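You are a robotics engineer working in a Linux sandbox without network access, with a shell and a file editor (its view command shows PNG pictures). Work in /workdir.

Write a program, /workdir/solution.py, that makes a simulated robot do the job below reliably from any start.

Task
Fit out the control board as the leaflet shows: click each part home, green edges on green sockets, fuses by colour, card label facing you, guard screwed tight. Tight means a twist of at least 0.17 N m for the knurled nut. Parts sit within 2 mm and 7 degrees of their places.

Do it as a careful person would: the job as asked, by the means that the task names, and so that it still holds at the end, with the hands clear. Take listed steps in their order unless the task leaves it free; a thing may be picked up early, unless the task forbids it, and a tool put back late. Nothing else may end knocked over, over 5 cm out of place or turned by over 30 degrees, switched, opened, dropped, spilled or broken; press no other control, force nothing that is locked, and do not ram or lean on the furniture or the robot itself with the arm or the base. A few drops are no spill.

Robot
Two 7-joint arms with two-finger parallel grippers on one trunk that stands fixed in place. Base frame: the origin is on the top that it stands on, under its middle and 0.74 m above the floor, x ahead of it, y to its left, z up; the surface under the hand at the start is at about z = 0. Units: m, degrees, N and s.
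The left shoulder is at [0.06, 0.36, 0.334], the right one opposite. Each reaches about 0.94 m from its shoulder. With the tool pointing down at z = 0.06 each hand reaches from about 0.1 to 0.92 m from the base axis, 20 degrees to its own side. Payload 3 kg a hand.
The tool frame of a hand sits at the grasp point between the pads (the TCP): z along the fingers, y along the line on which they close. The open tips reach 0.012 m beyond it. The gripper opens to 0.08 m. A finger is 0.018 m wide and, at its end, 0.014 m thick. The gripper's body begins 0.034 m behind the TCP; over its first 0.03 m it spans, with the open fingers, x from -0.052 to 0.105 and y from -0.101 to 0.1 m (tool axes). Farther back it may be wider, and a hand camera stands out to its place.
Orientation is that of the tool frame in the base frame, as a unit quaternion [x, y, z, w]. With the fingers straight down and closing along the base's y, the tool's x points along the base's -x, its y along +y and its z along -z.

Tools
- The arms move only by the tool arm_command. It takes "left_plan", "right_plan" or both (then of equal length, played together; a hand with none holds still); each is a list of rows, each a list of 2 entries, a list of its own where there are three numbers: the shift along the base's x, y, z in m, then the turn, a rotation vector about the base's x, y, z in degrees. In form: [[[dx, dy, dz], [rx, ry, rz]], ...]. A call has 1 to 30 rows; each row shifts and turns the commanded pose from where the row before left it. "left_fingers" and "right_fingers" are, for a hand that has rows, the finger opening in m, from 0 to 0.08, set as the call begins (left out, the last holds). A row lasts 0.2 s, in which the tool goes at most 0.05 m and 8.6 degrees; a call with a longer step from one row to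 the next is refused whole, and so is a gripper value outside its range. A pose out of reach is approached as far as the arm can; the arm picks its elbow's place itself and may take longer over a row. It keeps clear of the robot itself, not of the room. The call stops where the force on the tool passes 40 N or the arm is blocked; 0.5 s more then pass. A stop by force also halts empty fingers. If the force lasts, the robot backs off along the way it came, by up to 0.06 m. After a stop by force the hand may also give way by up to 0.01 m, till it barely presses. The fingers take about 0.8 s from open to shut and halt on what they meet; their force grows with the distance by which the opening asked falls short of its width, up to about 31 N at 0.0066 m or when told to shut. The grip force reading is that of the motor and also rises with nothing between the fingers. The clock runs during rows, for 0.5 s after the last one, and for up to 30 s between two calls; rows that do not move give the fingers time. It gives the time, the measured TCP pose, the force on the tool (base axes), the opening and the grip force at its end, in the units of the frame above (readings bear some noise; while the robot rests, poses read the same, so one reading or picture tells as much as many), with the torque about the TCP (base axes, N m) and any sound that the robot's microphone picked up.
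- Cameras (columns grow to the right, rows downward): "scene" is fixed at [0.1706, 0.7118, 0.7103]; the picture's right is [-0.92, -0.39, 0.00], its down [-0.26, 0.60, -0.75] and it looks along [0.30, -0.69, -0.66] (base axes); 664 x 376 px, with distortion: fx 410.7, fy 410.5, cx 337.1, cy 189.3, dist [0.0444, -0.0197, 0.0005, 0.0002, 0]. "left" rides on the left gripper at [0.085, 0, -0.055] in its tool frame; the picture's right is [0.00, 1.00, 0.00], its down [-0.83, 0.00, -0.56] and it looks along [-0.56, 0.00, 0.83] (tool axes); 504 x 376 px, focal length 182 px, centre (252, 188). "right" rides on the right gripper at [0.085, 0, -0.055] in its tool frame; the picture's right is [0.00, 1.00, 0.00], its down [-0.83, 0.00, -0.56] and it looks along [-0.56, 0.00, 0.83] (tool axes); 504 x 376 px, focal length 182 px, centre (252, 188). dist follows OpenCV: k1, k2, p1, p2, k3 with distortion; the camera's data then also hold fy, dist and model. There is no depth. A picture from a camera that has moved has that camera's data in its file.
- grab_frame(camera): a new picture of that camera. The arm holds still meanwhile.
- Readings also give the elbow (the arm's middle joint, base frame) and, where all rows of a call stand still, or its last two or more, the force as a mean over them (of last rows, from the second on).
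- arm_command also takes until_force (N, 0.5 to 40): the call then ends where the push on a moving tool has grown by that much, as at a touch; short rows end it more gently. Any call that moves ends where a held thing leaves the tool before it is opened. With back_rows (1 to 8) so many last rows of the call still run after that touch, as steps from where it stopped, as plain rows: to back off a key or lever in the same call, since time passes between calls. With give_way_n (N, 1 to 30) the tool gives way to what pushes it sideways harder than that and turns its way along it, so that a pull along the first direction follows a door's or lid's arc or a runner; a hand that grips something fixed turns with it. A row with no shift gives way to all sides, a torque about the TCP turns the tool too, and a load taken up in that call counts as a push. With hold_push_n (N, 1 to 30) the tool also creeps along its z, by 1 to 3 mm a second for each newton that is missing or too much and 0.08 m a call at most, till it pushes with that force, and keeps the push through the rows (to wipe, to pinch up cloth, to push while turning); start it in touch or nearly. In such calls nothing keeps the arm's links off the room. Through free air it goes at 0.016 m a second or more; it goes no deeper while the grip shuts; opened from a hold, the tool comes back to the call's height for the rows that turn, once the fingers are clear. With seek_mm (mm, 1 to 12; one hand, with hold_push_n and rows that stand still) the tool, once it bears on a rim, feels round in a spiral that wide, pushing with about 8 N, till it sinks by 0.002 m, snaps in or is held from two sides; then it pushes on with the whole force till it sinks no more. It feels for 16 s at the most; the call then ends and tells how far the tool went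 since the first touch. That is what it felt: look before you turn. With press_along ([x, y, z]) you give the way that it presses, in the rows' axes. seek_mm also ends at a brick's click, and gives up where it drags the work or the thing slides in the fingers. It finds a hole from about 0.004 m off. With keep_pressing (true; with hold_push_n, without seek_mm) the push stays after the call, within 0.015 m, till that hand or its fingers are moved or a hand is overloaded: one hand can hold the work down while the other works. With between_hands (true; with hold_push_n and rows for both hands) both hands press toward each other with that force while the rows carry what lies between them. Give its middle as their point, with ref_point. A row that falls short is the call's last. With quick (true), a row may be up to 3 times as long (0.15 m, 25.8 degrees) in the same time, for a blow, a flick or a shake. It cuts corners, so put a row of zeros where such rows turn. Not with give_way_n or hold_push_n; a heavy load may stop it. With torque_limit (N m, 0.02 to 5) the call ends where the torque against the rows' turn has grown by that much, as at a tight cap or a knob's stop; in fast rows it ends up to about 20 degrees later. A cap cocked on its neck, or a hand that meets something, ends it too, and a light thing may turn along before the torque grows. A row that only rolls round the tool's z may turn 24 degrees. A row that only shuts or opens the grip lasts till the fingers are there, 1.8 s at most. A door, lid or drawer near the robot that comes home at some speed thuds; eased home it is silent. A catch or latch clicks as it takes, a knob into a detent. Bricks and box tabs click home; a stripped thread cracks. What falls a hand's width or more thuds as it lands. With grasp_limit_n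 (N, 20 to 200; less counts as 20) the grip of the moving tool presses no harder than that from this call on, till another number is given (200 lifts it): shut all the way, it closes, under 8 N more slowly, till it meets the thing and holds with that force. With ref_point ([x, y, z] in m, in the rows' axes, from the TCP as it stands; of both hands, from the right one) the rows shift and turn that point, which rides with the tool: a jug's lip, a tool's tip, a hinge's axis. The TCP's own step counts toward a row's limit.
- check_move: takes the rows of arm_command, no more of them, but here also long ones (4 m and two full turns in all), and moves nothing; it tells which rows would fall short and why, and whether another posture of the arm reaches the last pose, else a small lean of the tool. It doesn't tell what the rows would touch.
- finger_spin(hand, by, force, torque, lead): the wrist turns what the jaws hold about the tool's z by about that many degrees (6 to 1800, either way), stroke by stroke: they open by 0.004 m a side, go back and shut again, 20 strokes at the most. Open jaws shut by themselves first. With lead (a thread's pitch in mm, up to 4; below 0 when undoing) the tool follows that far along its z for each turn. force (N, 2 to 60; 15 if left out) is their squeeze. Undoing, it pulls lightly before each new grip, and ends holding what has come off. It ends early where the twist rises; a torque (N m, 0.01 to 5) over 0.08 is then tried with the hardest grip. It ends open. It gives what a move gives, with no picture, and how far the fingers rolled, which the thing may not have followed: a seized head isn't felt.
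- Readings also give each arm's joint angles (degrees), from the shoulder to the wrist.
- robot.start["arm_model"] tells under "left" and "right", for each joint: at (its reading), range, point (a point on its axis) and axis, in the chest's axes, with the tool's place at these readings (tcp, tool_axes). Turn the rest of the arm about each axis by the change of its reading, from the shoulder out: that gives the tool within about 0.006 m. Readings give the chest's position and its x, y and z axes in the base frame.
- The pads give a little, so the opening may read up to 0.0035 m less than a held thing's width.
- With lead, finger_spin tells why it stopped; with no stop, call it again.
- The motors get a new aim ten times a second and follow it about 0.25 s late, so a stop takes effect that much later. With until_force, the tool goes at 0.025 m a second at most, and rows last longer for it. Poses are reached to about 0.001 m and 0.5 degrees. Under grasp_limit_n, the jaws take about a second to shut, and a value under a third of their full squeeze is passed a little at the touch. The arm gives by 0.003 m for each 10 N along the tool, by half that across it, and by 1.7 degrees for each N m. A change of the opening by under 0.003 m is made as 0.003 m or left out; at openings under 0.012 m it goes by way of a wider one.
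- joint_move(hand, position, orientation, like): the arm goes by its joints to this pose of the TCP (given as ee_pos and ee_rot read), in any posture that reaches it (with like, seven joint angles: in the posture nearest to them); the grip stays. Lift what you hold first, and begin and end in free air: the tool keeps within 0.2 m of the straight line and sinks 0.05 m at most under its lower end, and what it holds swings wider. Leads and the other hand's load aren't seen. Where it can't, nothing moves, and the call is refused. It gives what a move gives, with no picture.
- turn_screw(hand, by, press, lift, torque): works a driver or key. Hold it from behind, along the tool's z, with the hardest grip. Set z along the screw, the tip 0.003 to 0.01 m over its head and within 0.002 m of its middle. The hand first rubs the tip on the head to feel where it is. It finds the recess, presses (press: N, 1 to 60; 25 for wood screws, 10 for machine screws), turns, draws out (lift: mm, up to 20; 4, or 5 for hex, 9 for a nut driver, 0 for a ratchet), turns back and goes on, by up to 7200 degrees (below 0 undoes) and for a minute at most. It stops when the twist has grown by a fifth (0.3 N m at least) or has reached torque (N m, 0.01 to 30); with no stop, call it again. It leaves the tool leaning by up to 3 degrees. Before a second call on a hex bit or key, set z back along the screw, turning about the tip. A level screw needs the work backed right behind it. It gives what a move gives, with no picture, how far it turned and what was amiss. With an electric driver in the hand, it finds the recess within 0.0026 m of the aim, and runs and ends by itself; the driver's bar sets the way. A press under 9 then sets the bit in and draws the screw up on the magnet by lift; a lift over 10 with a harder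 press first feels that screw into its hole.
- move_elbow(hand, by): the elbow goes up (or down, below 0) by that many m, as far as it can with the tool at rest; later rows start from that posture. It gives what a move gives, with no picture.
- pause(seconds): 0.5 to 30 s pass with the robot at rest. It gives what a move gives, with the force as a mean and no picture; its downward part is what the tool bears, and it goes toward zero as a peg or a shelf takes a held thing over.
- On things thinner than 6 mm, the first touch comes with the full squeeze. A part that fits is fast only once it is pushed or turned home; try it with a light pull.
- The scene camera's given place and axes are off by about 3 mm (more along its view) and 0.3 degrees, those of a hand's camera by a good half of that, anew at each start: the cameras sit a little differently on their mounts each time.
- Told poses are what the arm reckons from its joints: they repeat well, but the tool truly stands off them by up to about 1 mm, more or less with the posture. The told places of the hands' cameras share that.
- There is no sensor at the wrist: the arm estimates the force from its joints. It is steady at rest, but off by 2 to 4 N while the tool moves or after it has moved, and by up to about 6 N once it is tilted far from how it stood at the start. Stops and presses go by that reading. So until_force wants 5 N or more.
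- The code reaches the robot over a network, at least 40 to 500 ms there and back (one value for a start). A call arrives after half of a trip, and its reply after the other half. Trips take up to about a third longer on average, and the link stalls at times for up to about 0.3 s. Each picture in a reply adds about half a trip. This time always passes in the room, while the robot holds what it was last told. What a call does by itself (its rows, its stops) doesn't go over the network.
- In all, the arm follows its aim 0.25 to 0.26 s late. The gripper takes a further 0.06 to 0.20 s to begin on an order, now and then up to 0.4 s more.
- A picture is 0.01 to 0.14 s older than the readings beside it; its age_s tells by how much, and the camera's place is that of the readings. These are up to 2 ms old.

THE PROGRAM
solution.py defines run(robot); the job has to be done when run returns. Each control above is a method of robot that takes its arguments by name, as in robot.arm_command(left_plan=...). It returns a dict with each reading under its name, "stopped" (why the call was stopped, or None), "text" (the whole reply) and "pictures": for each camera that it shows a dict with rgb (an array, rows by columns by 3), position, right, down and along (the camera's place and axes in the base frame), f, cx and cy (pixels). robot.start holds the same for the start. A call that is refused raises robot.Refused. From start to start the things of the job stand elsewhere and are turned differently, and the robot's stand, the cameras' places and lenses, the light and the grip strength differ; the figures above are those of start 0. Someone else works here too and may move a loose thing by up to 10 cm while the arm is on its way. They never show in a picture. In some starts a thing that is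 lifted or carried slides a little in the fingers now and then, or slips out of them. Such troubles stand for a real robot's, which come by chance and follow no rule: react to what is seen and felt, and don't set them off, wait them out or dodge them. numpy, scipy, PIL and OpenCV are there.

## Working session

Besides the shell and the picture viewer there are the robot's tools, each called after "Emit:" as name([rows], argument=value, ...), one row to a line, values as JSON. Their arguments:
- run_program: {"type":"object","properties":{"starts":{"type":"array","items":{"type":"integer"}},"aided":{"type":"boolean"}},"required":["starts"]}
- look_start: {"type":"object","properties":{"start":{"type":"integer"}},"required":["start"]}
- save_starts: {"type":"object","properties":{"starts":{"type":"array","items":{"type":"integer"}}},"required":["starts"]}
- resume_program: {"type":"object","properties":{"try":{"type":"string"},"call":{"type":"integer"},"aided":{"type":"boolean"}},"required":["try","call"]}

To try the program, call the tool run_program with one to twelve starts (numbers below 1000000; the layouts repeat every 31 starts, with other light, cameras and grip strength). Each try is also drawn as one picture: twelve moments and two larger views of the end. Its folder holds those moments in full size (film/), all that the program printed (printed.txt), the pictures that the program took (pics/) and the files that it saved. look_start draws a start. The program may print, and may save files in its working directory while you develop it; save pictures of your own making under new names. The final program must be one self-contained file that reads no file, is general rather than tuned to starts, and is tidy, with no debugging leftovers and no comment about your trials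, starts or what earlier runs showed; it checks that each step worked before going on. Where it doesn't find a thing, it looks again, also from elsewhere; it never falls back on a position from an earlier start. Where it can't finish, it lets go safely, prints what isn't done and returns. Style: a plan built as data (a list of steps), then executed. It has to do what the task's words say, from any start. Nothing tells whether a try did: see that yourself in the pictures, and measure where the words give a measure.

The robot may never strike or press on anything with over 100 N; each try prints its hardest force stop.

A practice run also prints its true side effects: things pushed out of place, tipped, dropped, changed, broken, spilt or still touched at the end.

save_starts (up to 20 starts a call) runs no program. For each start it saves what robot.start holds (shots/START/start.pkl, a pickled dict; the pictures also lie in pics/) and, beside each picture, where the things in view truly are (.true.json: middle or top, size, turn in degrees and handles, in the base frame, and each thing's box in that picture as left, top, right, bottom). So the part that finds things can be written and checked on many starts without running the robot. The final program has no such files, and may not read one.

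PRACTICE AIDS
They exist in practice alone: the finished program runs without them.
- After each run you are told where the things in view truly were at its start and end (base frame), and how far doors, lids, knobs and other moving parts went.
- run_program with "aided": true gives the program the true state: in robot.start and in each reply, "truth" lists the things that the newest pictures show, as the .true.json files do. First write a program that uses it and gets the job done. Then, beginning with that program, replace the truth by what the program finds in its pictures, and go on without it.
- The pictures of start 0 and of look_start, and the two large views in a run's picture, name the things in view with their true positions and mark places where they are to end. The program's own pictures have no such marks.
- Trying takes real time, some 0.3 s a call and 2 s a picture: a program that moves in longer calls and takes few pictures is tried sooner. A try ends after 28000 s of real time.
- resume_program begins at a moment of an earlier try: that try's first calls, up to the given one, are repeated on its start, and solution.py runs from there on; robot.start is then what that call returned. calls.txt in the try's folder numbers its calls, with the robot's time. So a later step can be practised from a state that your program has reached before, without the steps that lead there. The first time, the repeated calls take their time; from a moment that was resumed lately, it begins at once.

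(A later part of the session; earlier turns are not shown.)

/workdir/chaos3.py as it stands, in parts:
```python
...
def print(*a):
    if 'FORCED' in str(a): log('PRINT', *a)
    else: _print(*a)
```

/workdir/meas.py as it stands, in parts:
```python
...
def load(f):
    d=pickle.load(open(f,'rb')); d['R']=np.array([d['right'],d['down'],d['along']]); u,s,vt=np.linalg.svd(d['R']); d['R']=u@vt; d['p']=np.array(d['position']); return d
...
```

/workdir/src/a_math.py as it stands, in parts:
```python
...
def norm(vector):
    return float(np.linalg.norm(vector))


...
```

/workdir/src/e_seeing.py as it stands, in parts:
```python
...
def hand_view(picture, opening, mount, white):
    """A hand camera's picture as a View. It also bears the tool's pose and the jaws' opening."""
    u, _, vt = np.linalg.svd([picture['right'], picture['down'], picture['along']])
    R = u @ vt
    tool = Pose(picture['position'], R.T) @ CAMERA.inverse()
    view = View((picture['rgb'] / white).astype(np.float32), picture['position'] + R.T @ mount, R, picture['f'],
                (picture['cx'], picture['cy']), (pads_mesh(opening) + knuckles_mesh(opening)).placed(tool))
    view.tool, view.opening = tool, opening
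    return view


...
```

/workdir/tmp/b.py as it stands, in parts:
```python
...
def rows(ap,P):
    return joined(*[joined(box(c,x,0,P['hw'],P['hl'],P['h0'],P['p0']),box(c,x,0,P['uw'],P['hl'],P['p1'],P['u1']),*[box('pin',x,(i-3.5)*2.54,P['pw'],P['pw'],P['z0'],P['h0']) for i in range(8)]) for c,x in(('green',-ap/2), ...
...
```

Emit:
run_program(starts=[392,393,394,395,396,397,398,399,400,401])

```text
start 392: the program ran to its end; ended at 2462 s after 1397 calls; force stops 0; side effects: none; picture: runs/050_start392/film.png
truly, at the start (base frame, m): driver guard middle [0.397, -0.26, 0.005], turned -91.0 degrees; stepper driver middle [0.295, 0.244, 0.008], turned 41.0 degrees; stepper driver middle [0.451, 0.256, 0.008], turned -76.0 degrees; stepper driver middle [0.181, 0.204, 0.008], turned -98.0 degrees; stepper driver middle [0.244, 0.312, 0.008], turned -146.0 degrees; stepper driver middle [0.386, 0.17, 0.008], turned 145.0 degrees; fuse middle [0.12, -0.191, 0.002], turned -82.0 degrees; fuse middle [0.35, -0.174, 0.002], turned -177.0 degrees; wireless module middle [0.179, 0.092, 0.007], turned -49.0 degrees; memory card middle [0.249, -0.27, 0.021], turned -111.0 degrees; knurled nut middle [0.138, -0.074, 0.007], turned 152.0 degrees; knurled nut middle [0.205, -0.039, 0.007], turned 138.0 degrees; leaflet middle [0.571, -0.138, 0.133], turned -78.0 degrees; slot rack middle [0.267, -0.224, 0.009], turned -111.0 degrees
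truly, at the end (base frame, m): driver guard middle [0.344, -0.01, 0.051], turned -90.0 degrees; fuse middle [0.285, 0.062, 0.026], turned 90.0 degrees; fuse middle [0.285, 0.028, 0.026], turned 90.0 degrees; wireless module middle [0.285, -0.018, 0.024], turned -90.0 degrees; knurled nut middle [0.343, 0.075, 0.063], turned -19.0 degrees; clamp knob middle [0.32, 0.568, 0.099], turned -90.0 degrees; gear guard middle [0.32, 0.589, 0.088], turned -90.0 degrees; new gear middle [0.32, 0.568, 0.072], turned -82.0 degrees; scrap tray middle [0.33, 0.78, 0.014], turned -90.0 degrees; cross brace middle [0.35, -0.855, 0.005], turned -82.0 degrees; ring gear middle [0.185, -0.9, 0.008], turned -90.0 degrees; sun gear middle [0.35, -0.965, 0.034], turned -80.0 degrees; cracked gear middle [0.3, 0.43, 0.012], turned -90.0 degrees
driver X: the stepper driver slipped out of the right hand
yellow fuse: the yellow fuse slipped out of the left hand
yellow fuse: the yellow fuse slipped out of the left hand
wireless module: the wireless module slipped out of the right hand
the right hand has set its load down where it was
memory card: the memory card slipped out of the left hand
memory card: the memory card does not click home
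memory card: the card is held the wrong way round

start 393: the program ran to its end; ended at 1858 s after 995 calls; force stops 0; side effects: none; picture: runs/050_start393/film.png
truly, at the start (base frame, m): driver guard middle [0.538, -0.198, 0.005], turned 71.0 degrees; stepper driver middle [0.407, 0.321, 0.008], turned 32.0 degrees; stepper driver middle [0.453, 0.204, 0.008], turned 75.0 degrees; stepper driver middle [0.272, 0.275, 0.008], turned -87.0 degrees; stepper driver middle [0.223, 0.275, 0.008], turned -1.0 degrees; stepper driver middle [0.234, 0.349, 0.008], turned -175.0 degrees; fuse middle [0.207, -0.146, 0.002], turned 26.0 degrees; fuse middle [0.427, -0.022, 0.002], turned -102.0 degrees; wireless module middle [0.361, 0.409, 0.007], turned 56.0 degrees; memory card middle [0.139, -0.101, 0.021], turned -76.0 degrees; knurled nut middle [0.377, -0.091, 0.007], turned -52.0 degrees; knurled nut middle [0.257, -0.153, 0.007], turned 51.0 degrees; leaflet middle [0.639, 0.16, 0.133], turned -99.0 degrees
truly, at the end (base frame, m): driver guard middle [0.343, 0.09, 0.051], turned 90.0 degrees; stepper driver middle [0.343, 0.09, 0.029], turned -90.0 degrees; stepper driver middle [0.343, 0.118, 0.029], turned -90.0 degrees; stepper driver middle [0.343, 0.146, 0.029], turned -90.0 degrees; fuse middle [0.285, 0.163, 0.026], turned 90.0 degrees; fuse middle [0.285, 0.128, 0.026], turned 90.0 degrees; wireless module middle [0.285, 0.082, 0.024], turned -90.0 degrees; knurled nut middle [0.343, 0.175, 0.063], turned 29.0 degrees; clamp knob middle [0.32, 0.668, 0.099], turned -90.0 degrees; gear guard middle [0.32, 0.689, 0.088], turned -90.0 degrees; new gear middle [0.32, 0.668, 0.072], turned -82.0 degrees; ring gear middle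 [0.185, -0.8, 0.008], turned -90.0 degrees; cross brace middle [0.35, -0.755, 0.005], turned -82.0 degrees; sun gear middle [0.35, -0.865, 0.034], turned -80.0 degrees; cracked gear middle [0.3, 0.53, 0.012], turned -90.0 degrees; gearbox base middle [0.25, -1.025, 0.034], turned -90.0 degrees
driver E0: the stepper driver slipped out of the right hand
driver E0: the stepper driver is no longer where it was
driver Y: the stepper driver slipped out of the right hand

start 394: the program ran to its end; ended at 1361 s after 843 calls; force stops 0; side effects: none; picture: runs/050_start394/film.png
truly, at the start (base frame, m): driver guard middle [0.472, -0.062, 0.005], turned -69.0 degrees; stepper driver middle [0.182, 0.32, 0.008], turned 41.0 degrees; stepper driver middle [0.166, 0.226, 0.008], turned 110.0 degrees; stepper driver middle [0.427, 0.187, 0.008], turned -141.0 degrees; stepper driver middle [0.192, 0.133, 0.008], turned 168.0 degrees; stepper driver middle [0.387, 0.433, 0.008], turned -43.0 degrees; fuse middle [0.195, -0.128, 0.002], turned -118.0 degrees; fuse middle [0.314, 0.023, 0.002], turned 51.0 degrees; wireless module middle [0.211, 0.419, 0.007], turned -116.0 degrees; knurled nut middle [0.495, 0.175, 0.007], turned -88.0 degrees; leaflet middle [0.632, 0.286, 0.133], turned -87.0 degrees
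truly, at the end (base frame, m): driver guard middle [0.343, 0.19, 0.051], turned -90.0 degrees; stepper driver middle [0.343, 0.246, 0.029], turned -90.0 degrees; stepper driver middle [0.343, 0.218, 0.029], turned -90.0 degrees; stepper driver middle [0.343, 0.162, 0.029], turned -90.0 degrees; stepper driver middle [0.343, 0.19, 0.029], turned -90.0 degrees; stepper driver middle [0.343, 0.134, 0.029], turned -90.0 degrees; fuse middle [0.285, 0.262, 0.026], turned 90.0 degrees; fuse middle [0.285, 0.228, 0.026], turned 90.0 degrees; wireless module middle [0.285, 0.182, 0.023], turned -90.0 degrees; memory card middle [0.285, 0.128, 0.03], turned -90.0 degrees; knurled nut middle [0.343, 0.275, 0.063], turned 132.0 degrees; ring gear middle [0.185, -0.7, 0.008], turned -90.0 degrees; sun gear middle [0.35, -0.765, 0.034], turned -80.0 degrees; cracked gear middle [0.3, 0.63, 0.012], turned -90.0 degrees; cross brace middle [0.35, -0.655, 0.005], turned -82.0 degrees; gearbox base middle [0.25, -0.925, 0.034], turned -90.0 degrees

start 395: the program ran to its end; ended at 1911 s after 962 calls; force stops 1, the hardest at 40 N; side effects: none; picture: runs/050_start395/film.png
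truly, at the start (base frame, m): driver guard middle [0.513, -0.241, 0.005], turned -125.0 degrees; stepper driver middle [0.417, 0.055, 0.008], turned -151.0 degrees; stepper driver middle [0.119, 0.202, 0.008], turned -115.0 degrees; stepper driver middle [0.098, 0.036, 0.008], turned 53.0 degrees; stepper driver middle [0.179, 0.242, 0.008], turned -138.0 degrees; stepper driver middle [0.357, 0.264, 0.008], turned 68.0 degrees; fuse middle [0.415, -0.104, 0.002], turned 150.0 degrees; fuse middle [0.215, -0.047, 0.002], turned -168.0 degrees; wireless module middle [0.266, 0.283, 0.007], turned 145.0 degrees; memory card middle [0.234, -0.202, 0.021], turned -72.0 degrees; knurled nut middle [0.213, 0.094, 0.007], turned 71.0 degrees; knurled nut middle [0.148, 0.047, 0.007], turned 68.0 degrees; leaflet middle [0.603, 0.219, 0.133], turned -77.0 degrees
truly, at the end (base frame, m): driver guard middle [0.343, 0.091, 0.051], turned -90.0 degrees; stepper driver middle [0.343, 0.09, 0.029], turned -90.0 degrees; stepper driver middle [0.343, 0.118, 0.029], turned -90.0 degrees; stepper driver middle [0.343, 0.146, 0.029], turned -90.0 degrees; fuse middle [0.285, 0.163, 0.026], turned -90.0 degrees; fuse middle [0.285, 0.128, 0.026], turned 90.0 degrees; wireless module middle [0.285, 0.082, 0.024], turned -91.0 degrees; knurled nut middle [0.343, 0.175, 0.063], turned 124.0 degrees; clamp knob middle [0.32, 0.668, 0.099], turned -90.0 degrees; gear guard middle [0.32, 0.689, 0.088], turned -90.0 degrees; new gear middle [0.32, 0.668, 0.072], turned -82.0 degrees; ring gear middle [0.185, -0.8, 0.008], turned -90.0 degrees; cross brace middle [0.35, -0.755, 0.005], turned -82.0 degrees; sun gear middle [0.35, -0.865, 0.034], turned -80.0 degrees; cracked gear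 middle [0.3, 0.53, 0.012], turned -90.0 degrees; scrap tray middle [0.33, 0.88, 0.014], turned -90.0 degrees
driver E1: the right hand did not get hold of the stepper driver
blue fuse: the blue fuse slipped out of the left hand

start 396: the program ran to its end; ended at 1401 s after 827 calls; force stops 0; side effects: none; picture: runs/050_start396/film.png
truly, at the start (base frame, m): driver guard middle [0.408, -0.301, 0.005], turned -83.0 degrees; stepper driver middle [0.307, 0.147, 0.008], turned -2.0 degrees; stepper driver middle [0.2, 0.185, 0.008], turned -53.0 degrees; stepper driver middle [0.124, 0.214, 0.008], turned 133.0 degrees; stepper driver middle [0.467, 0.142, 0.008], turned -98.0 degrees; stepper driver middle [0.395, 0.2, 0.008], turned 95.0 degrees; fuse middle [0.282, -0.218, 0.015], turned -56.0 degrees; fuse middle [0.165, -0.15, 0.002], turned -97.0 degrees; wireless module middle [0.18, 0.084, 0.007], turned -165.0 degrees; memory card middle [0.312, -0.263, 0.021], turned -56.0 degrees; knurled nut middle [0.207, -0.375, 0.007], turned -119.0 degrees; knurled nut middle [0.411, -0.149, 0.007], turned 26.0 degrees; leaflet middle [0.615, -0.046, 0.133], turned -88.0 degrees; slot rack middle [0.284, -0.222, 0.009], turned -56.0 degrees
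truly, at the end (base frame, m): driver guard middle [0.343, -0.01, 0.051], turned -90.0 degrees; stepper driver middle [0.343, 0.018, 0.029], turned -90.0 degrees; stepper driver middle [0.343, 0.046, 0.029], turned -90.0 degrees; fuse middle [0.285, 0.062, 0.026], turned 90.0 degrees; fuse middle [0.285, 0.028, 0.026], turned 90.0 degrees; wireless module middle [0.285, -0.018, 0.024], turned -90.0 degrees; memory card middle [0.285, -0.072, 0.03], turned -90.0 degrees; knurled nut middle [0.343, 0.075, 0.063], turned -11.0 degrees; knurled nut middle [0.343, -0.095, 0.063], turned 29.0 degrees; clamp knob middle [0.32, 0.568, 0.099], turned -90.0 degrees; gear guard middle [0.32, 0.589, 0.088], turned -90.0 degrees; new gear middle [0.32, 0.568, 0.072], turned -82.0 degrees; scrap tray middle [0.33, 0.78, 0.014], turned -90.0 degrees; cross brace middle [0.35, -0.855, 0.005], turned -82.0 degrees; ring gear middle [0.185, -0.9, 0.008], turned -90.0 degrees; sun gear middle [0.35, -0.965, 0.034], turned -80.0 degrees
driver Y: the right hand did not get hold of the stepper driver

start 397: the program ran to its end; ended at 1445 s after 778 calls; force stops 0; side effects: none; picture: runs/050_start397/film.png
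truly, at the start (base frame, m): driver guard middle [0.383, -0.323, 0.005], turned -68.0 degrees; stepper driver middle [0.539, 0.209, 0.008], turned -35.0 degrees; stepper driver middle [0.407, 0.203, 0.008], turned 169.0 degrees; stepper driver middle [0.459, -0.01, 0.008], turned 126.0 degrees; fuse middle [0.257, -0.149, 0.002], turned -24.0 degrees; fuse middle [0.215, -0.067, 0.002], turned -6.0 degrees; wireless module middle [0.352, 0.154, 0.007], turned 9.0 degrees; memory card middle [0.101, -0.223, 0.021], turned -112.0 degrees; knurled nut middle [0.184, -0.017, 0.007], turned -172.0 degrees; knurled nut middle [0.417, 0.053, 0.007], turned 178.0 degrees; leaflet middle [0.643, -0.044, 0.133], turned -85.0 degrees; slot rack middle [0.12, -0.177, 0.009], turned -112.0 degrees
truly, at the end (base frame, m): driver guard middle [0.343, -0.011, 0.051], turned -90.0 degrees; stepper driver middle [0.343, 0.018, 0.029], turned -90.0 degrees; stepper driver middle [0.343, -0.038, 0.029], turned -90.0 degrees; stepper driver middle [0.343, -0.01, 0.029], turned -90.0 degrees; stepper driver middle [0.343, 0.046, 0.029], turned -90.0 degrees; stepper driver middle [0.343, -0.066, 0.029], turned -90.0 degrees; fuse middle [0.285, 0.062, 0.026], turned 90.0 degrees; fuse middle [0.285, 0.028, 0.026], turned 90.0 degrees; wireless module middle [0.285, -0.018, 0.023], turned -90.0 degrees; memory card middle [0.285, -0.072, 0.03], turned -90.0 degrees; knurled nut middle [0.343, -0.095, 0.063], turned 76.0 degrees; knurled nut middle [0.343, 0.075, 0.063], turned -136.0 degrees; clamp knob middle [0.32, 0.568, 0.099], turned -90.0 degrees; gear guard middle [0.32, 0.589, 0.088], turned -90.0 degrees; new gear middle [0.32, 0.568, 0.072], turned -82.0 degrees; scrap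 tray middle [0.33, 0.78, 0.014], turned -90.0 degrees

start 398: the program ran to its end; ended at 1112 s after 728 calls; force stops 0; side effects: none; picture: runs/050_start398/film.png
truly, at the start (base frame, m): driver guard middle [0.427, -0.151, 0.005], turned -78.0 degrees; stepper driver middle [0.371, 0.203, 0.008], turned 105.0 degrees; stepper driver middle [0.434, 0.12, 0.008], turned -57.0 degrees; stepper driver middle [0.314, 0.25, 0.008], turned 105.0 degrees; stepper driver middle [0.43, -0.015, 0.008], turned -15.0 degrees; stepper driver middle [0.462, 0.248, 0.008], turned -145.0 degrees; fuse middle [0.246, -0.16, 0.002], turned 19.0 degrees; fuse middle [0.283, -0.089, 0.002], turned 60.0 degrees; wireless module middle [0.268, 0.283, 0.007], turned -171.0 degrees; knurled nut middle [0.411, -0.29, 0.007], turned 150.0 degrees; knurled nut middle [0.196, 0.119, 0.007], turned 115.0 degrees; leaflet middle [0.621, 0.011, 0.133], turned -92.0 degrees
truly, at the end (base frame, m): driver guard middle [0.343, 0.04, 0.051], turned -90.0 degrees; stepper driver middle [0.343, 0.04, 0.029], turned -90.0 degrees; stepper driver middle [0.343, -0.016, 0.029], turned -90.0 degrees; stepper driver middle [0.343, 0.096, 0.029], turned -90.0 degrees; stepper driver middle [0.343, 0.068, 0.029], turned -90.0 degrees; stepper driver middle [0.343, 0.012, 0.029], turned -90.0 degrees; fuse middle [0.285, 0.112, 0.026], turned 90.0 degrees; wireless module middle [0.285, 0.032, 0.024], turned -90.0 degrees; knurled nut middle [0.343, -0.045, 0.063], turned 149.0 degrees; knurled nut middle [0.343, 0.125, 0.063], turned 141.0 degrees; clamp knob middle [0.32, 0.618, 0.099], turned -90.0 degrees; gear guard middle [0.32, 0.639, 0.088], turned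 -90.0 degrees; new gear middle [0.32, 0.618, 0.072], turned -82.0 degrees; scrap tray middle [0.33, 0.83, 0.014], turned -90.0 degrees; ring gear middle [0.185, -0.85, 0.008], turned -90.0 degrees; cross brace middle [0.35, -0.805, 0.005], turned -82.0 degrees

start 399: the program ran to its end; ended at 1969 s after 1106 calls; force stops 0; side effects: none; picture: runs/050_start399/film.png
truly, at the start (base frame, m): driver guard middle [0.422, -0.337, 0.005], turned -164.0 degrees; stepper driver middle [0.209, 0.028, 0.008], turned -117.0 degrees; stepper driver middle [0.311, 0.313, 0.008], turned -19.0 degrees; stepper driver middle [0.501, 0.194, 0.008], turned 106.0 degrees; stepper driver middle [0.456, 0.013, 0.008], turned 124.0 degrees; fuse middle [0.413, -0.188, 0.002], turned 146.0 degrees; fuse middle [0.374, -0.128, 0.002], turned -31.0 degrees; wireless module middle [0.376, 0.174, 0.007], turned -23.0 degrees; memory card middle [0.248, -0.28, 0.021], turned -91.0 degrees; knurled nut middle [0.166, -0.263, 0.007], turned -108.0 degrees; knurled nut middle [0.16, -0.024, 0.007], turned 170.0 degrees; leaflet middle [0.641, 0.011, 0.133], turned -89.0 degrees; slot rack middle [0.249, -0.23, 0.009], turned -91.0 degrees
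truly, at the end (base frame, m): clamp knob middle [0.32, 0.568, 0.099], turned -90.0 degrees; gear guard middle [0.32, 0.589, 0.088], turned -90.0 degrees; new gear middle [0.32, 0.568, 0.072], turned -82.0 degrees; scrap tray middle [0.33, 0.78, 0.014], turned -90.0 degrees; cross brace middle [0.35, -0.855, 0.005], turned -82.0 degrees; ring gear middle [0.185, -0.9, 0.008], turned -90.0 degrees; sun gear middle [0.35, -0.965, 0.034], turned -80.0 degrees; cracked gear middle [0.3, 0.43, 0.012], turned -90.0 degrees
driver E1: the stepper driver slipped out of the right hand
driver X: the stepper driver slipped out of the left hand
driver X: the stepper driver is no longer where it was
yellow fuse: the yellow fuse slipped out of the left hand

start 400: the program ran to its end; ended at 2496 s after 1246 calls; force stops 1, the hardest at 43 N; side effects: none; picture: runs/050_start400/film.png
truly, at the start (base frame, m): driver guard middle [0.398, -0.236, 0.005], turned 22.0 degrees; stepper driver middle [0.428, 0.081, 0.008], turned 54.0 degrees; stepper driver middle [0.249, 0.339, 0.008], turned 144.0 degrees; stepper driver middle [0.343, 0.401, 0.008], turned -133.0 degrees; stepper driver middle [0.191, 0.233, 0.008], turned -78.0 degrees; stepper driver middle [0.441, 0.31, 0.008], turned -120.0 degrees; fuse middle [0.289, -0.013, 0.002], turned 106.0 degrees; fuse middle [0.175, 0.12, 0.002], turned -48.0 degrees; wireless module middle [0.167, 0.293, 0.007], turned -77.0 degrees; memory card middle [0.24, -0.136, 0.021], turned -86.0 degrees; knurled nut middle [0.307, -0.076, 0.007], turned 44.0 degrees; knurled nut middle [0.166, -0.2, 0.007], turned -170.0 degrees; leaflet middle [0.639, 0.175, 0.133], turned -82.0 degrees; slot rack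 middle [0.237, -0.086, 0.009], turned -86.0 degrees
truly, at the end (base frame, m): driver guard middle [0.343, 0.14, 0.051], turned -90.0 degrees; stepper driver middle [0.343, 0.168, 0.029], turned -90.0 degrees; stepper driver middle [0.343, 0.112, 0.029], turned -90.0 degrees; stepper driver middle [0.343, 0.14, 0.029], turned -90.0 degrees; stepper driver middle [0.343, 0.196, 0.029], turned -88.0 degrees; fuse middle [0.285, 0.212, 0.026], turned 90.0 degrees; fuse middle [0.285, 0.178, 0.026], turned -90.0 degrees; wireless module middle [0.285, 0.132, 0.024], turned -89.0 degrees; knurled nut middle [0.343, 0.055, 0.063], turned 54.0 degrees; knurled nut middle [0.343, 0.225, 0.063], turned 43.0 degrees; clamp knob middle [0.32, 0.718, 0.099], turned -90.0 degrees; gear guard middle [0.32, 0.739, 0.088], turned -90.0 degrees; new gear middle [0.32, 0.718, 0.072], turned -82.0 degrees; ring gear middle [0.185, -0.75, 0.008], turned -90.0 degrees; cross brace middle [0.35, -0.705, 0.005], turned -82.0 degrees; sun gear middle [0.35, -0.815, 0.034], turned -80.0 degrees
driver E0: the right hand did not get hold of the stepper driver
driver X: the stepper driver slipped out of the right hand
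yellow fuse: the left hand does not get to [0.28 0.18 0.07]
yellow fuse: the yellow fuse slipped out of the right hand
wireless module: the wireless module does not come to hand

start 401: the program ran to its end; ended at 1431 s after 857 calls; force stops 0; side effects: none; picture: runs/050_start401/film.png
truly, at the start (base frame, m): driver guard middle [0.385, -0.244, 0.005], turned -124.0 degrees; stepper driver middle [0.19, 0.096, 0.008], turned -137.0 degrees; stepper driver middle [0.199, -0.124, 0.008], turned -49.0 degrees; stepper driver middle [0.224, 0.225, 0.008], turned 72.0 degrees; stepper driver middle [0.118, 0.183, 0.008], turned 9.0 degrees; stepper driver middle [0.385, 0.269, 0.008], turned 28.0 degrees; fuse middle [0.15, -0.209, 0.002], turned -59.0 degrees; fuse middle [0.144, -0.147, 0.002], turned 138.0 degrees; wireless module middle [0.319, 0.196, 0.007], turned 4.0 degrees; memory card middle [0.263, -0.263, 0.021], turned -94.0 degrees; knurled nut middle [0.218, -0.053, 0.007], turned -7.0 degrees; knurled nut middle [0.284, -0.389, 0.007], turned 130.0 degrees; leaflet middle [0.637, 0.026, 0.133], turned -83.0 degrees; slot rack middle [0.266, -0.213, 0.009], turned -94.0 degrees
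truly, at the end (base frame, m): driver guard middle [0.343, -0.01, 0.051], turned -90.0 degrees; stepper driver middle [0.343, -0.01, 0.029], turned -90.0 degrees; stepper driver middle [0.343, -0.038, 0.029], turned -90.0 degrees; stepper driver middle [0.343, 0.018, 0.029], turned -90.0 degrees; stepper driver middle [0.343, 0.046, 0.029], turned -90.0 degrees; stepper driver middle [0.343, -0.066, 0.029], turned -90.0 degrees; fuse middle [0.285, 0.062, 0.026], turned 90.0 degrees; fuse middle [0.285, 0.028, 0.026], turned 90.0 degrees; wireless module middle [0.285, -0.018, 0.024], turned -90.0 degrees; memory card middle [0.285, -0.072, 0.03], turned -90.0 degrees; knurled nut middle [0.343, -0.095, 0.063], turned 7.0 degrees; knurled nut middle [0.343, 0.075, 0.063], turned 137.0 degrees; clamp knob middle [0.32, 0.568, 0.099], turned -90.0 degrees; gear guard middle [0.32, 0.589, 0.088], turned -90.0 degrees; new gear middle [0.32, 0.568, 0.072], turned -82.0 degrees; scrap tray middle [0.33, 0.78, 0.014], turned -90.0 degrees
driver X: no stepper driver is found within reach
```

View /workdir/runs/050_start399/film.png

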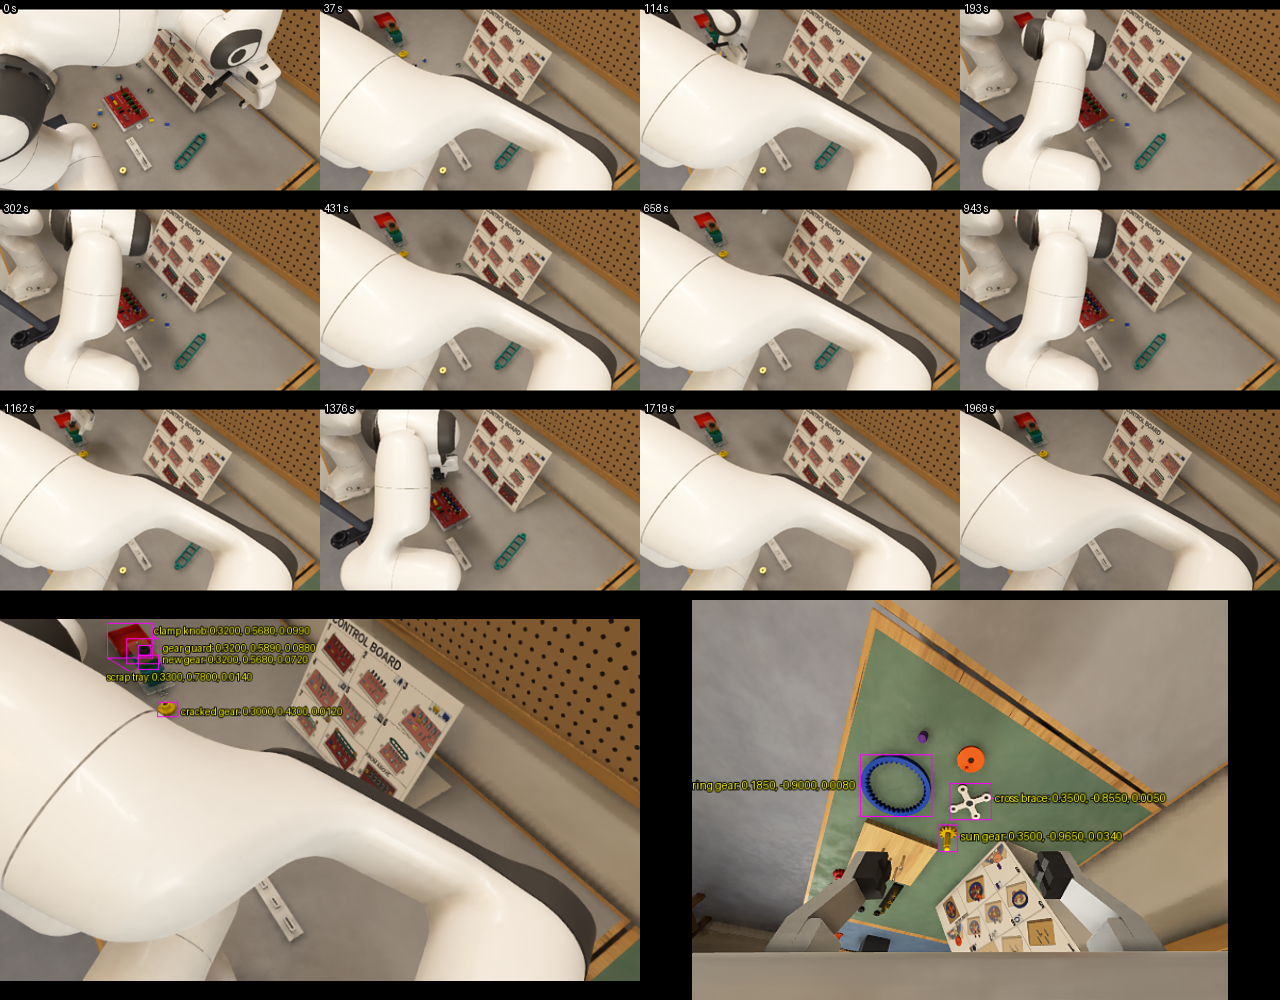

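```bash
cd /workdir; cat mont.py; for s in 392 399; do ls runs/050_start$s; ls runs/050_start$s/pics | tail -22; ls runs/050_start$s/film; done; sed -n 2270,2339p solution.py
```

```text
import cv2,sys,numpy as np
# usage: mont.py cols scale file[:x0,y0,x1,y1] ...
cols=int(sys.argv[1]); sc=float(sys.argv[2]); ims=[]
for a in sys.argv[3:]:
    f,*c=a.split(':'); im=cv2.imread(f)
    if c:
        x0,y0,x1,y1=map(int,c[0].split(',')); im=im[max(y0,0):y1,max(x0,0):x1]
    ims.append(cv2.resize(im,None,fx=sc,fy=sc,interpolation=cv2.INTER_CUBIC if sc>1 else cv2.INTER_AREA))
H=max(i.shape[0] for i in ims); W=max(i.shape[1] for i in ims)
rows=(len(ims)+cols-1)//cols
out=np.zeros((H*rows,W*cols,3),np.uint8)
for k,i in enumerate(ims): out[k//cols*H:k//cols*H+i.shape[0],k%cols*W:k%cols*W+i.shape[1]]=i
cv2.imwrite('/workdir/tmp/m.png',out); print(out.shape)
calls.txt
film
film.png
pics
printed.txt
solution.py
896_left.json
896_left.png
904_left.json
904_left.png
927_left.json
927_left.png
934_left.json
934_left.png
950_left.json
950_left.png
957_left.json
957_left.png
990_left.json
990_left.png
992_left.json
992_left.png
994_left.json
994_left.png
996_left.json
996_left.png
998_left.json
998_left.png
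00_0s.png
01_78s.png
02_132s.png
03_207s.png
04_347s.png
05_532s.png
06_872s.png
07_1076s.png
08_1327s.png
09_1634s.png
10_2043s.png
11_2462s.png
calls.txt
film
film.png
pics
printed.txt
solution.py
776_right.json
776_right.png
792_right.json
792_right.png
813_right.json
813_right.png
833_right.json
833_right.png
841_right.json
841_right.png
863_left.json
863_left.png
872_left.json
872_left.png
892_left.json
892_left.png
902_left.json
902_left.png
912_left.json
912_left.png
922_left.json
922_left.png
00_0s.png
01_37s.png
02_114s.png
03_193s.png
04_302s.png
05_431s.png
06_658s.png
07_943s.png
08_1162s.png
09_1376s.png
10_1719s.png
11_1969s.png
        """Puts down whatever is held, and takes both hands out of the way."""
        for arm in sorted(self.arms.values(), key=lambda arm: bool(arm.load)):
            try:
                if arm.load or arm.is_gripping():
                    self.get_rid(arm)
            except self.troubles as setback:
                print(setback)
                self.looks = 0
            with contextlib.suppress(*self.troubles):
                self.rest(arm)

    def carry_out(self, step, later):
        """Does one step, with fresh looks and further tries where it goes wrong, and tells whether it is done."""
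        look = not self.looks
        for _ in range(TRIES):
            try:
                if look:
                    self.survey([step, *later])
                step.action(self, self.fetch(step), step)
                return True
            except self.troubles as setback:
                print(f'{step.name}: {setback}')
                self.withdraw()
                look = type(setback) not in (Setback, Unreachable) or not self.looks
        return False

    def check_over(self, steps):
        """Takes a last look at the board, and reports the steps whose parts don't show in their places."""
        try:
            views = [self.table.prepare(view) for view in self.views_from(LOOKOUTS[0])]
            for step, thing in zip(steps, self.table.seated):
                if not self.table.is_seen(views, thing):
                    print('Not seen in its place:', step.name)
        except self.troubles as setback:
            print('No last look:', setback)


@dataclass
class Step:
    name: str
    kind: Kind
    seat: Pose          # the part's place in the board's frame
    rim: float          # how far above that it first meets the board
    action: callable
    skew: float = 20    # the turn with which it can't go in


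ACROSS = Rz(-90)        # green edges toward the green sockets, and the card's label toward the robot
PLAN = [
    *[Step(f'driver {name}', DRIVER, at(0, y, 17.1, ACROSS), 6 * MM, Fitter.click_home)
      for name, y in zip(('E1', 'E0', 'Z', 'Y', 'X'), DRIVER_YS)],
    Step('blue fuse', BLUE_FUSE, at(FRONT_X, BLUE_Y, 16.6, ACROSS), 6.4 * MM, Fitter.click_home),
    Step('yellow fuse', YELLOW_FUSE, at(FRONT_X, YELLOW_Y, 16.6, ACROSS), 6.4 * MM, Fitter.click_home),
    Step('wireless module', MODULE, at(FRONT_X, MODULE_Y, 17.1, ACROSS), 6 * MM, Fitter.click_home),
    Step('memory card', CARD, at(FRONT_X, CARD_Y, 14.9, ACROSS), 13.7 * MM, Fitter.click_home),
    Step('guard', GUARD, at(0, 0, 46, ACROSS), 16 * MM, Fitter.lay_on),
    *[Step(f'{name} nut', NUT, at(0, y, 56), 6 * MM, Fitter.screw_on, 0) for name, y in (('right', -POST_Y), ('left', POST_Y))]]


def run(robot):
    fitter = Fitter(robot)
    for arm in fitter.arms.values():
        arm.shift((min(0.5 - arm.pose.p[0], 0), 0, max(0.36 - arm.pose.p[2], 0)), 0.03)
    for done, step in enumerate(PLAN):
        if not fitter.carry_out(step, PLAN[done + 1:]):
            print('Not done:', ', '.join(later.name for later in PLAN[done:]))
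            break
    else:
        fitter.check_over(PLAN)
    fitter.withdraw()
```

```bash
cd /workdir && cat > tmp/last.py <<'EOF'
import sys,glob,json,os,cv2,numpy as np
# usage: last.py out run:boardy ...
out=sys.argv[1]; rows=[]
for a in sys.argv[2:]:
    run,by=a.split(':'); by=float(by)
    fs=sorted(glob.glob(f'runs/{run}/pics/*.png'),key=lambda f:int(os.path.basename(f).split('_')[0]))
    fs=[f for f in fs if 'scene' not in f][-8:]
    c=[]
    for f in fs:
        j=json.load(open(f[:-4]+'.json')); im=cv2.imread(f)
        P=np.array(j['position']); R=np.array([j['right'],j['down'],j['along']])
        s=3000
        xs=np.arange(0.395,0.245,-1/s); ys=np.arange(by+0.11,by-0.11,-1/s)
        X,Y=np.meshgrid(xs,ys,indexing='ij')
        q=(np.stack([X,Y,np.full_like(X,0.03)],-1)-P)@R.T
        u=j['f']*q[...,0]/q[...,2]+j['cx']; v=j['f']*q[...,1]/q[...,2]+j['cy']
        ok=((u>0)&(u<504)&(v>0)&(v<240)).mean()
        d=np.linalg.norm(P-[0.32,by,0.03])
        w=cv2.remap(im,u.astype('f4'),v.astype('f4'),cv2.INTER_CUBIC)
        cv2.putText(w,run[-3:]+' '+os.path.basename(f),(4,14),0,0.5,(255,255,255),1)
        c.append((d+(1-ok)*2,w))
    c.sort(key=lambda t:t[0])
    rows.append(np.hstack([w for _,w in c[:2]]))
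cv2.imwrite(out,np.vstack(rows))
EOF
python -c "
import json,glob;print(json.load(open(glob.glob('runs/050_start399/pics/*left.json')[0])))"
python tmp/last.py tmp/l1.png 050_start392:-0.01 050_start393:0.09 050_start394:0.19
python tmp/last.py tmp/l2.png 050_start395:0.09 050_start396:-0.01 050_start398:0.04
python tmp/last.py tmp/l3.png 050_start399:-0.01 050_start400:0.14 050_start401:-0.01
```

```text
{'position': [0.3565, -0.2726, 0.1208], 'right': [-0.8311, 0.5562, 0.002], 'down': [0.4315, 0.6425, 0.6333], 'along': [0.3509, 0.5271, -0.7739], 'f': 182.0, 'cx': 252.0, 'cy': 188.0, 'age_s': 0.046}Traceback (most recent call last):
  File "/workdir/tmp/last.py", line 24, in <module>
    cv2.imwrite(out,np.vstack(rows))
                    ~~~~~~~~~^^^^^^
    return _nx.concatenate(arrs, 0, dtype=dtype, casting=casting)
           ~~~~~~~~~~~~~~~^^^^^^^^^^^^^^^^^^^^^^^^^^^^^^^^^^^^^^^
ValueError: all the input array dimensions except for the concatenation axis must match exactly, but along dimension 1, the array at index 0 has size 1320 and the array at index 1 has size 1322
Traceback (most recent call last):
  File "/workdir/tmp/last.py", line 24, in <module>
    cv2.imwrite(out,np.vstack(rows))
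                    ~~~~~~~~~^^^^^^
ValueError: all the input array dimensions except for the concatenation axis must match exactly, but along dimension 1, the array at index 0 has size 1322 and the array at index 1 has size 1320
```

View /workdir/tmp/l1.png

```text
The path /workdir/tmp/l1.png does not exist. Please provide a valid path.
```

```bash
cd /workdir && sed -i 's|xs=np.arange(0.395,0.245,-1/s); ys=np.arange(by+0.11,by-0.11,-1/s)|xs=0.395-np.arange(450)/s; ys=by+0.11-np.arange(660)/s|' tmp/last.py
python tmp/last.py tmp/l1.png 050_start392:-0.01 050_start393:0.09 050_start394:0.19
python tmp/last.py tmp/l2.png 050_start395:0.09 050_start396:-0.01 050_start398:0.04
python tmp/last.py tmp/l3.png 050_start399:-0.01 050_start400:0.14 050_start401:-0.01
```

```text
(no output)
```

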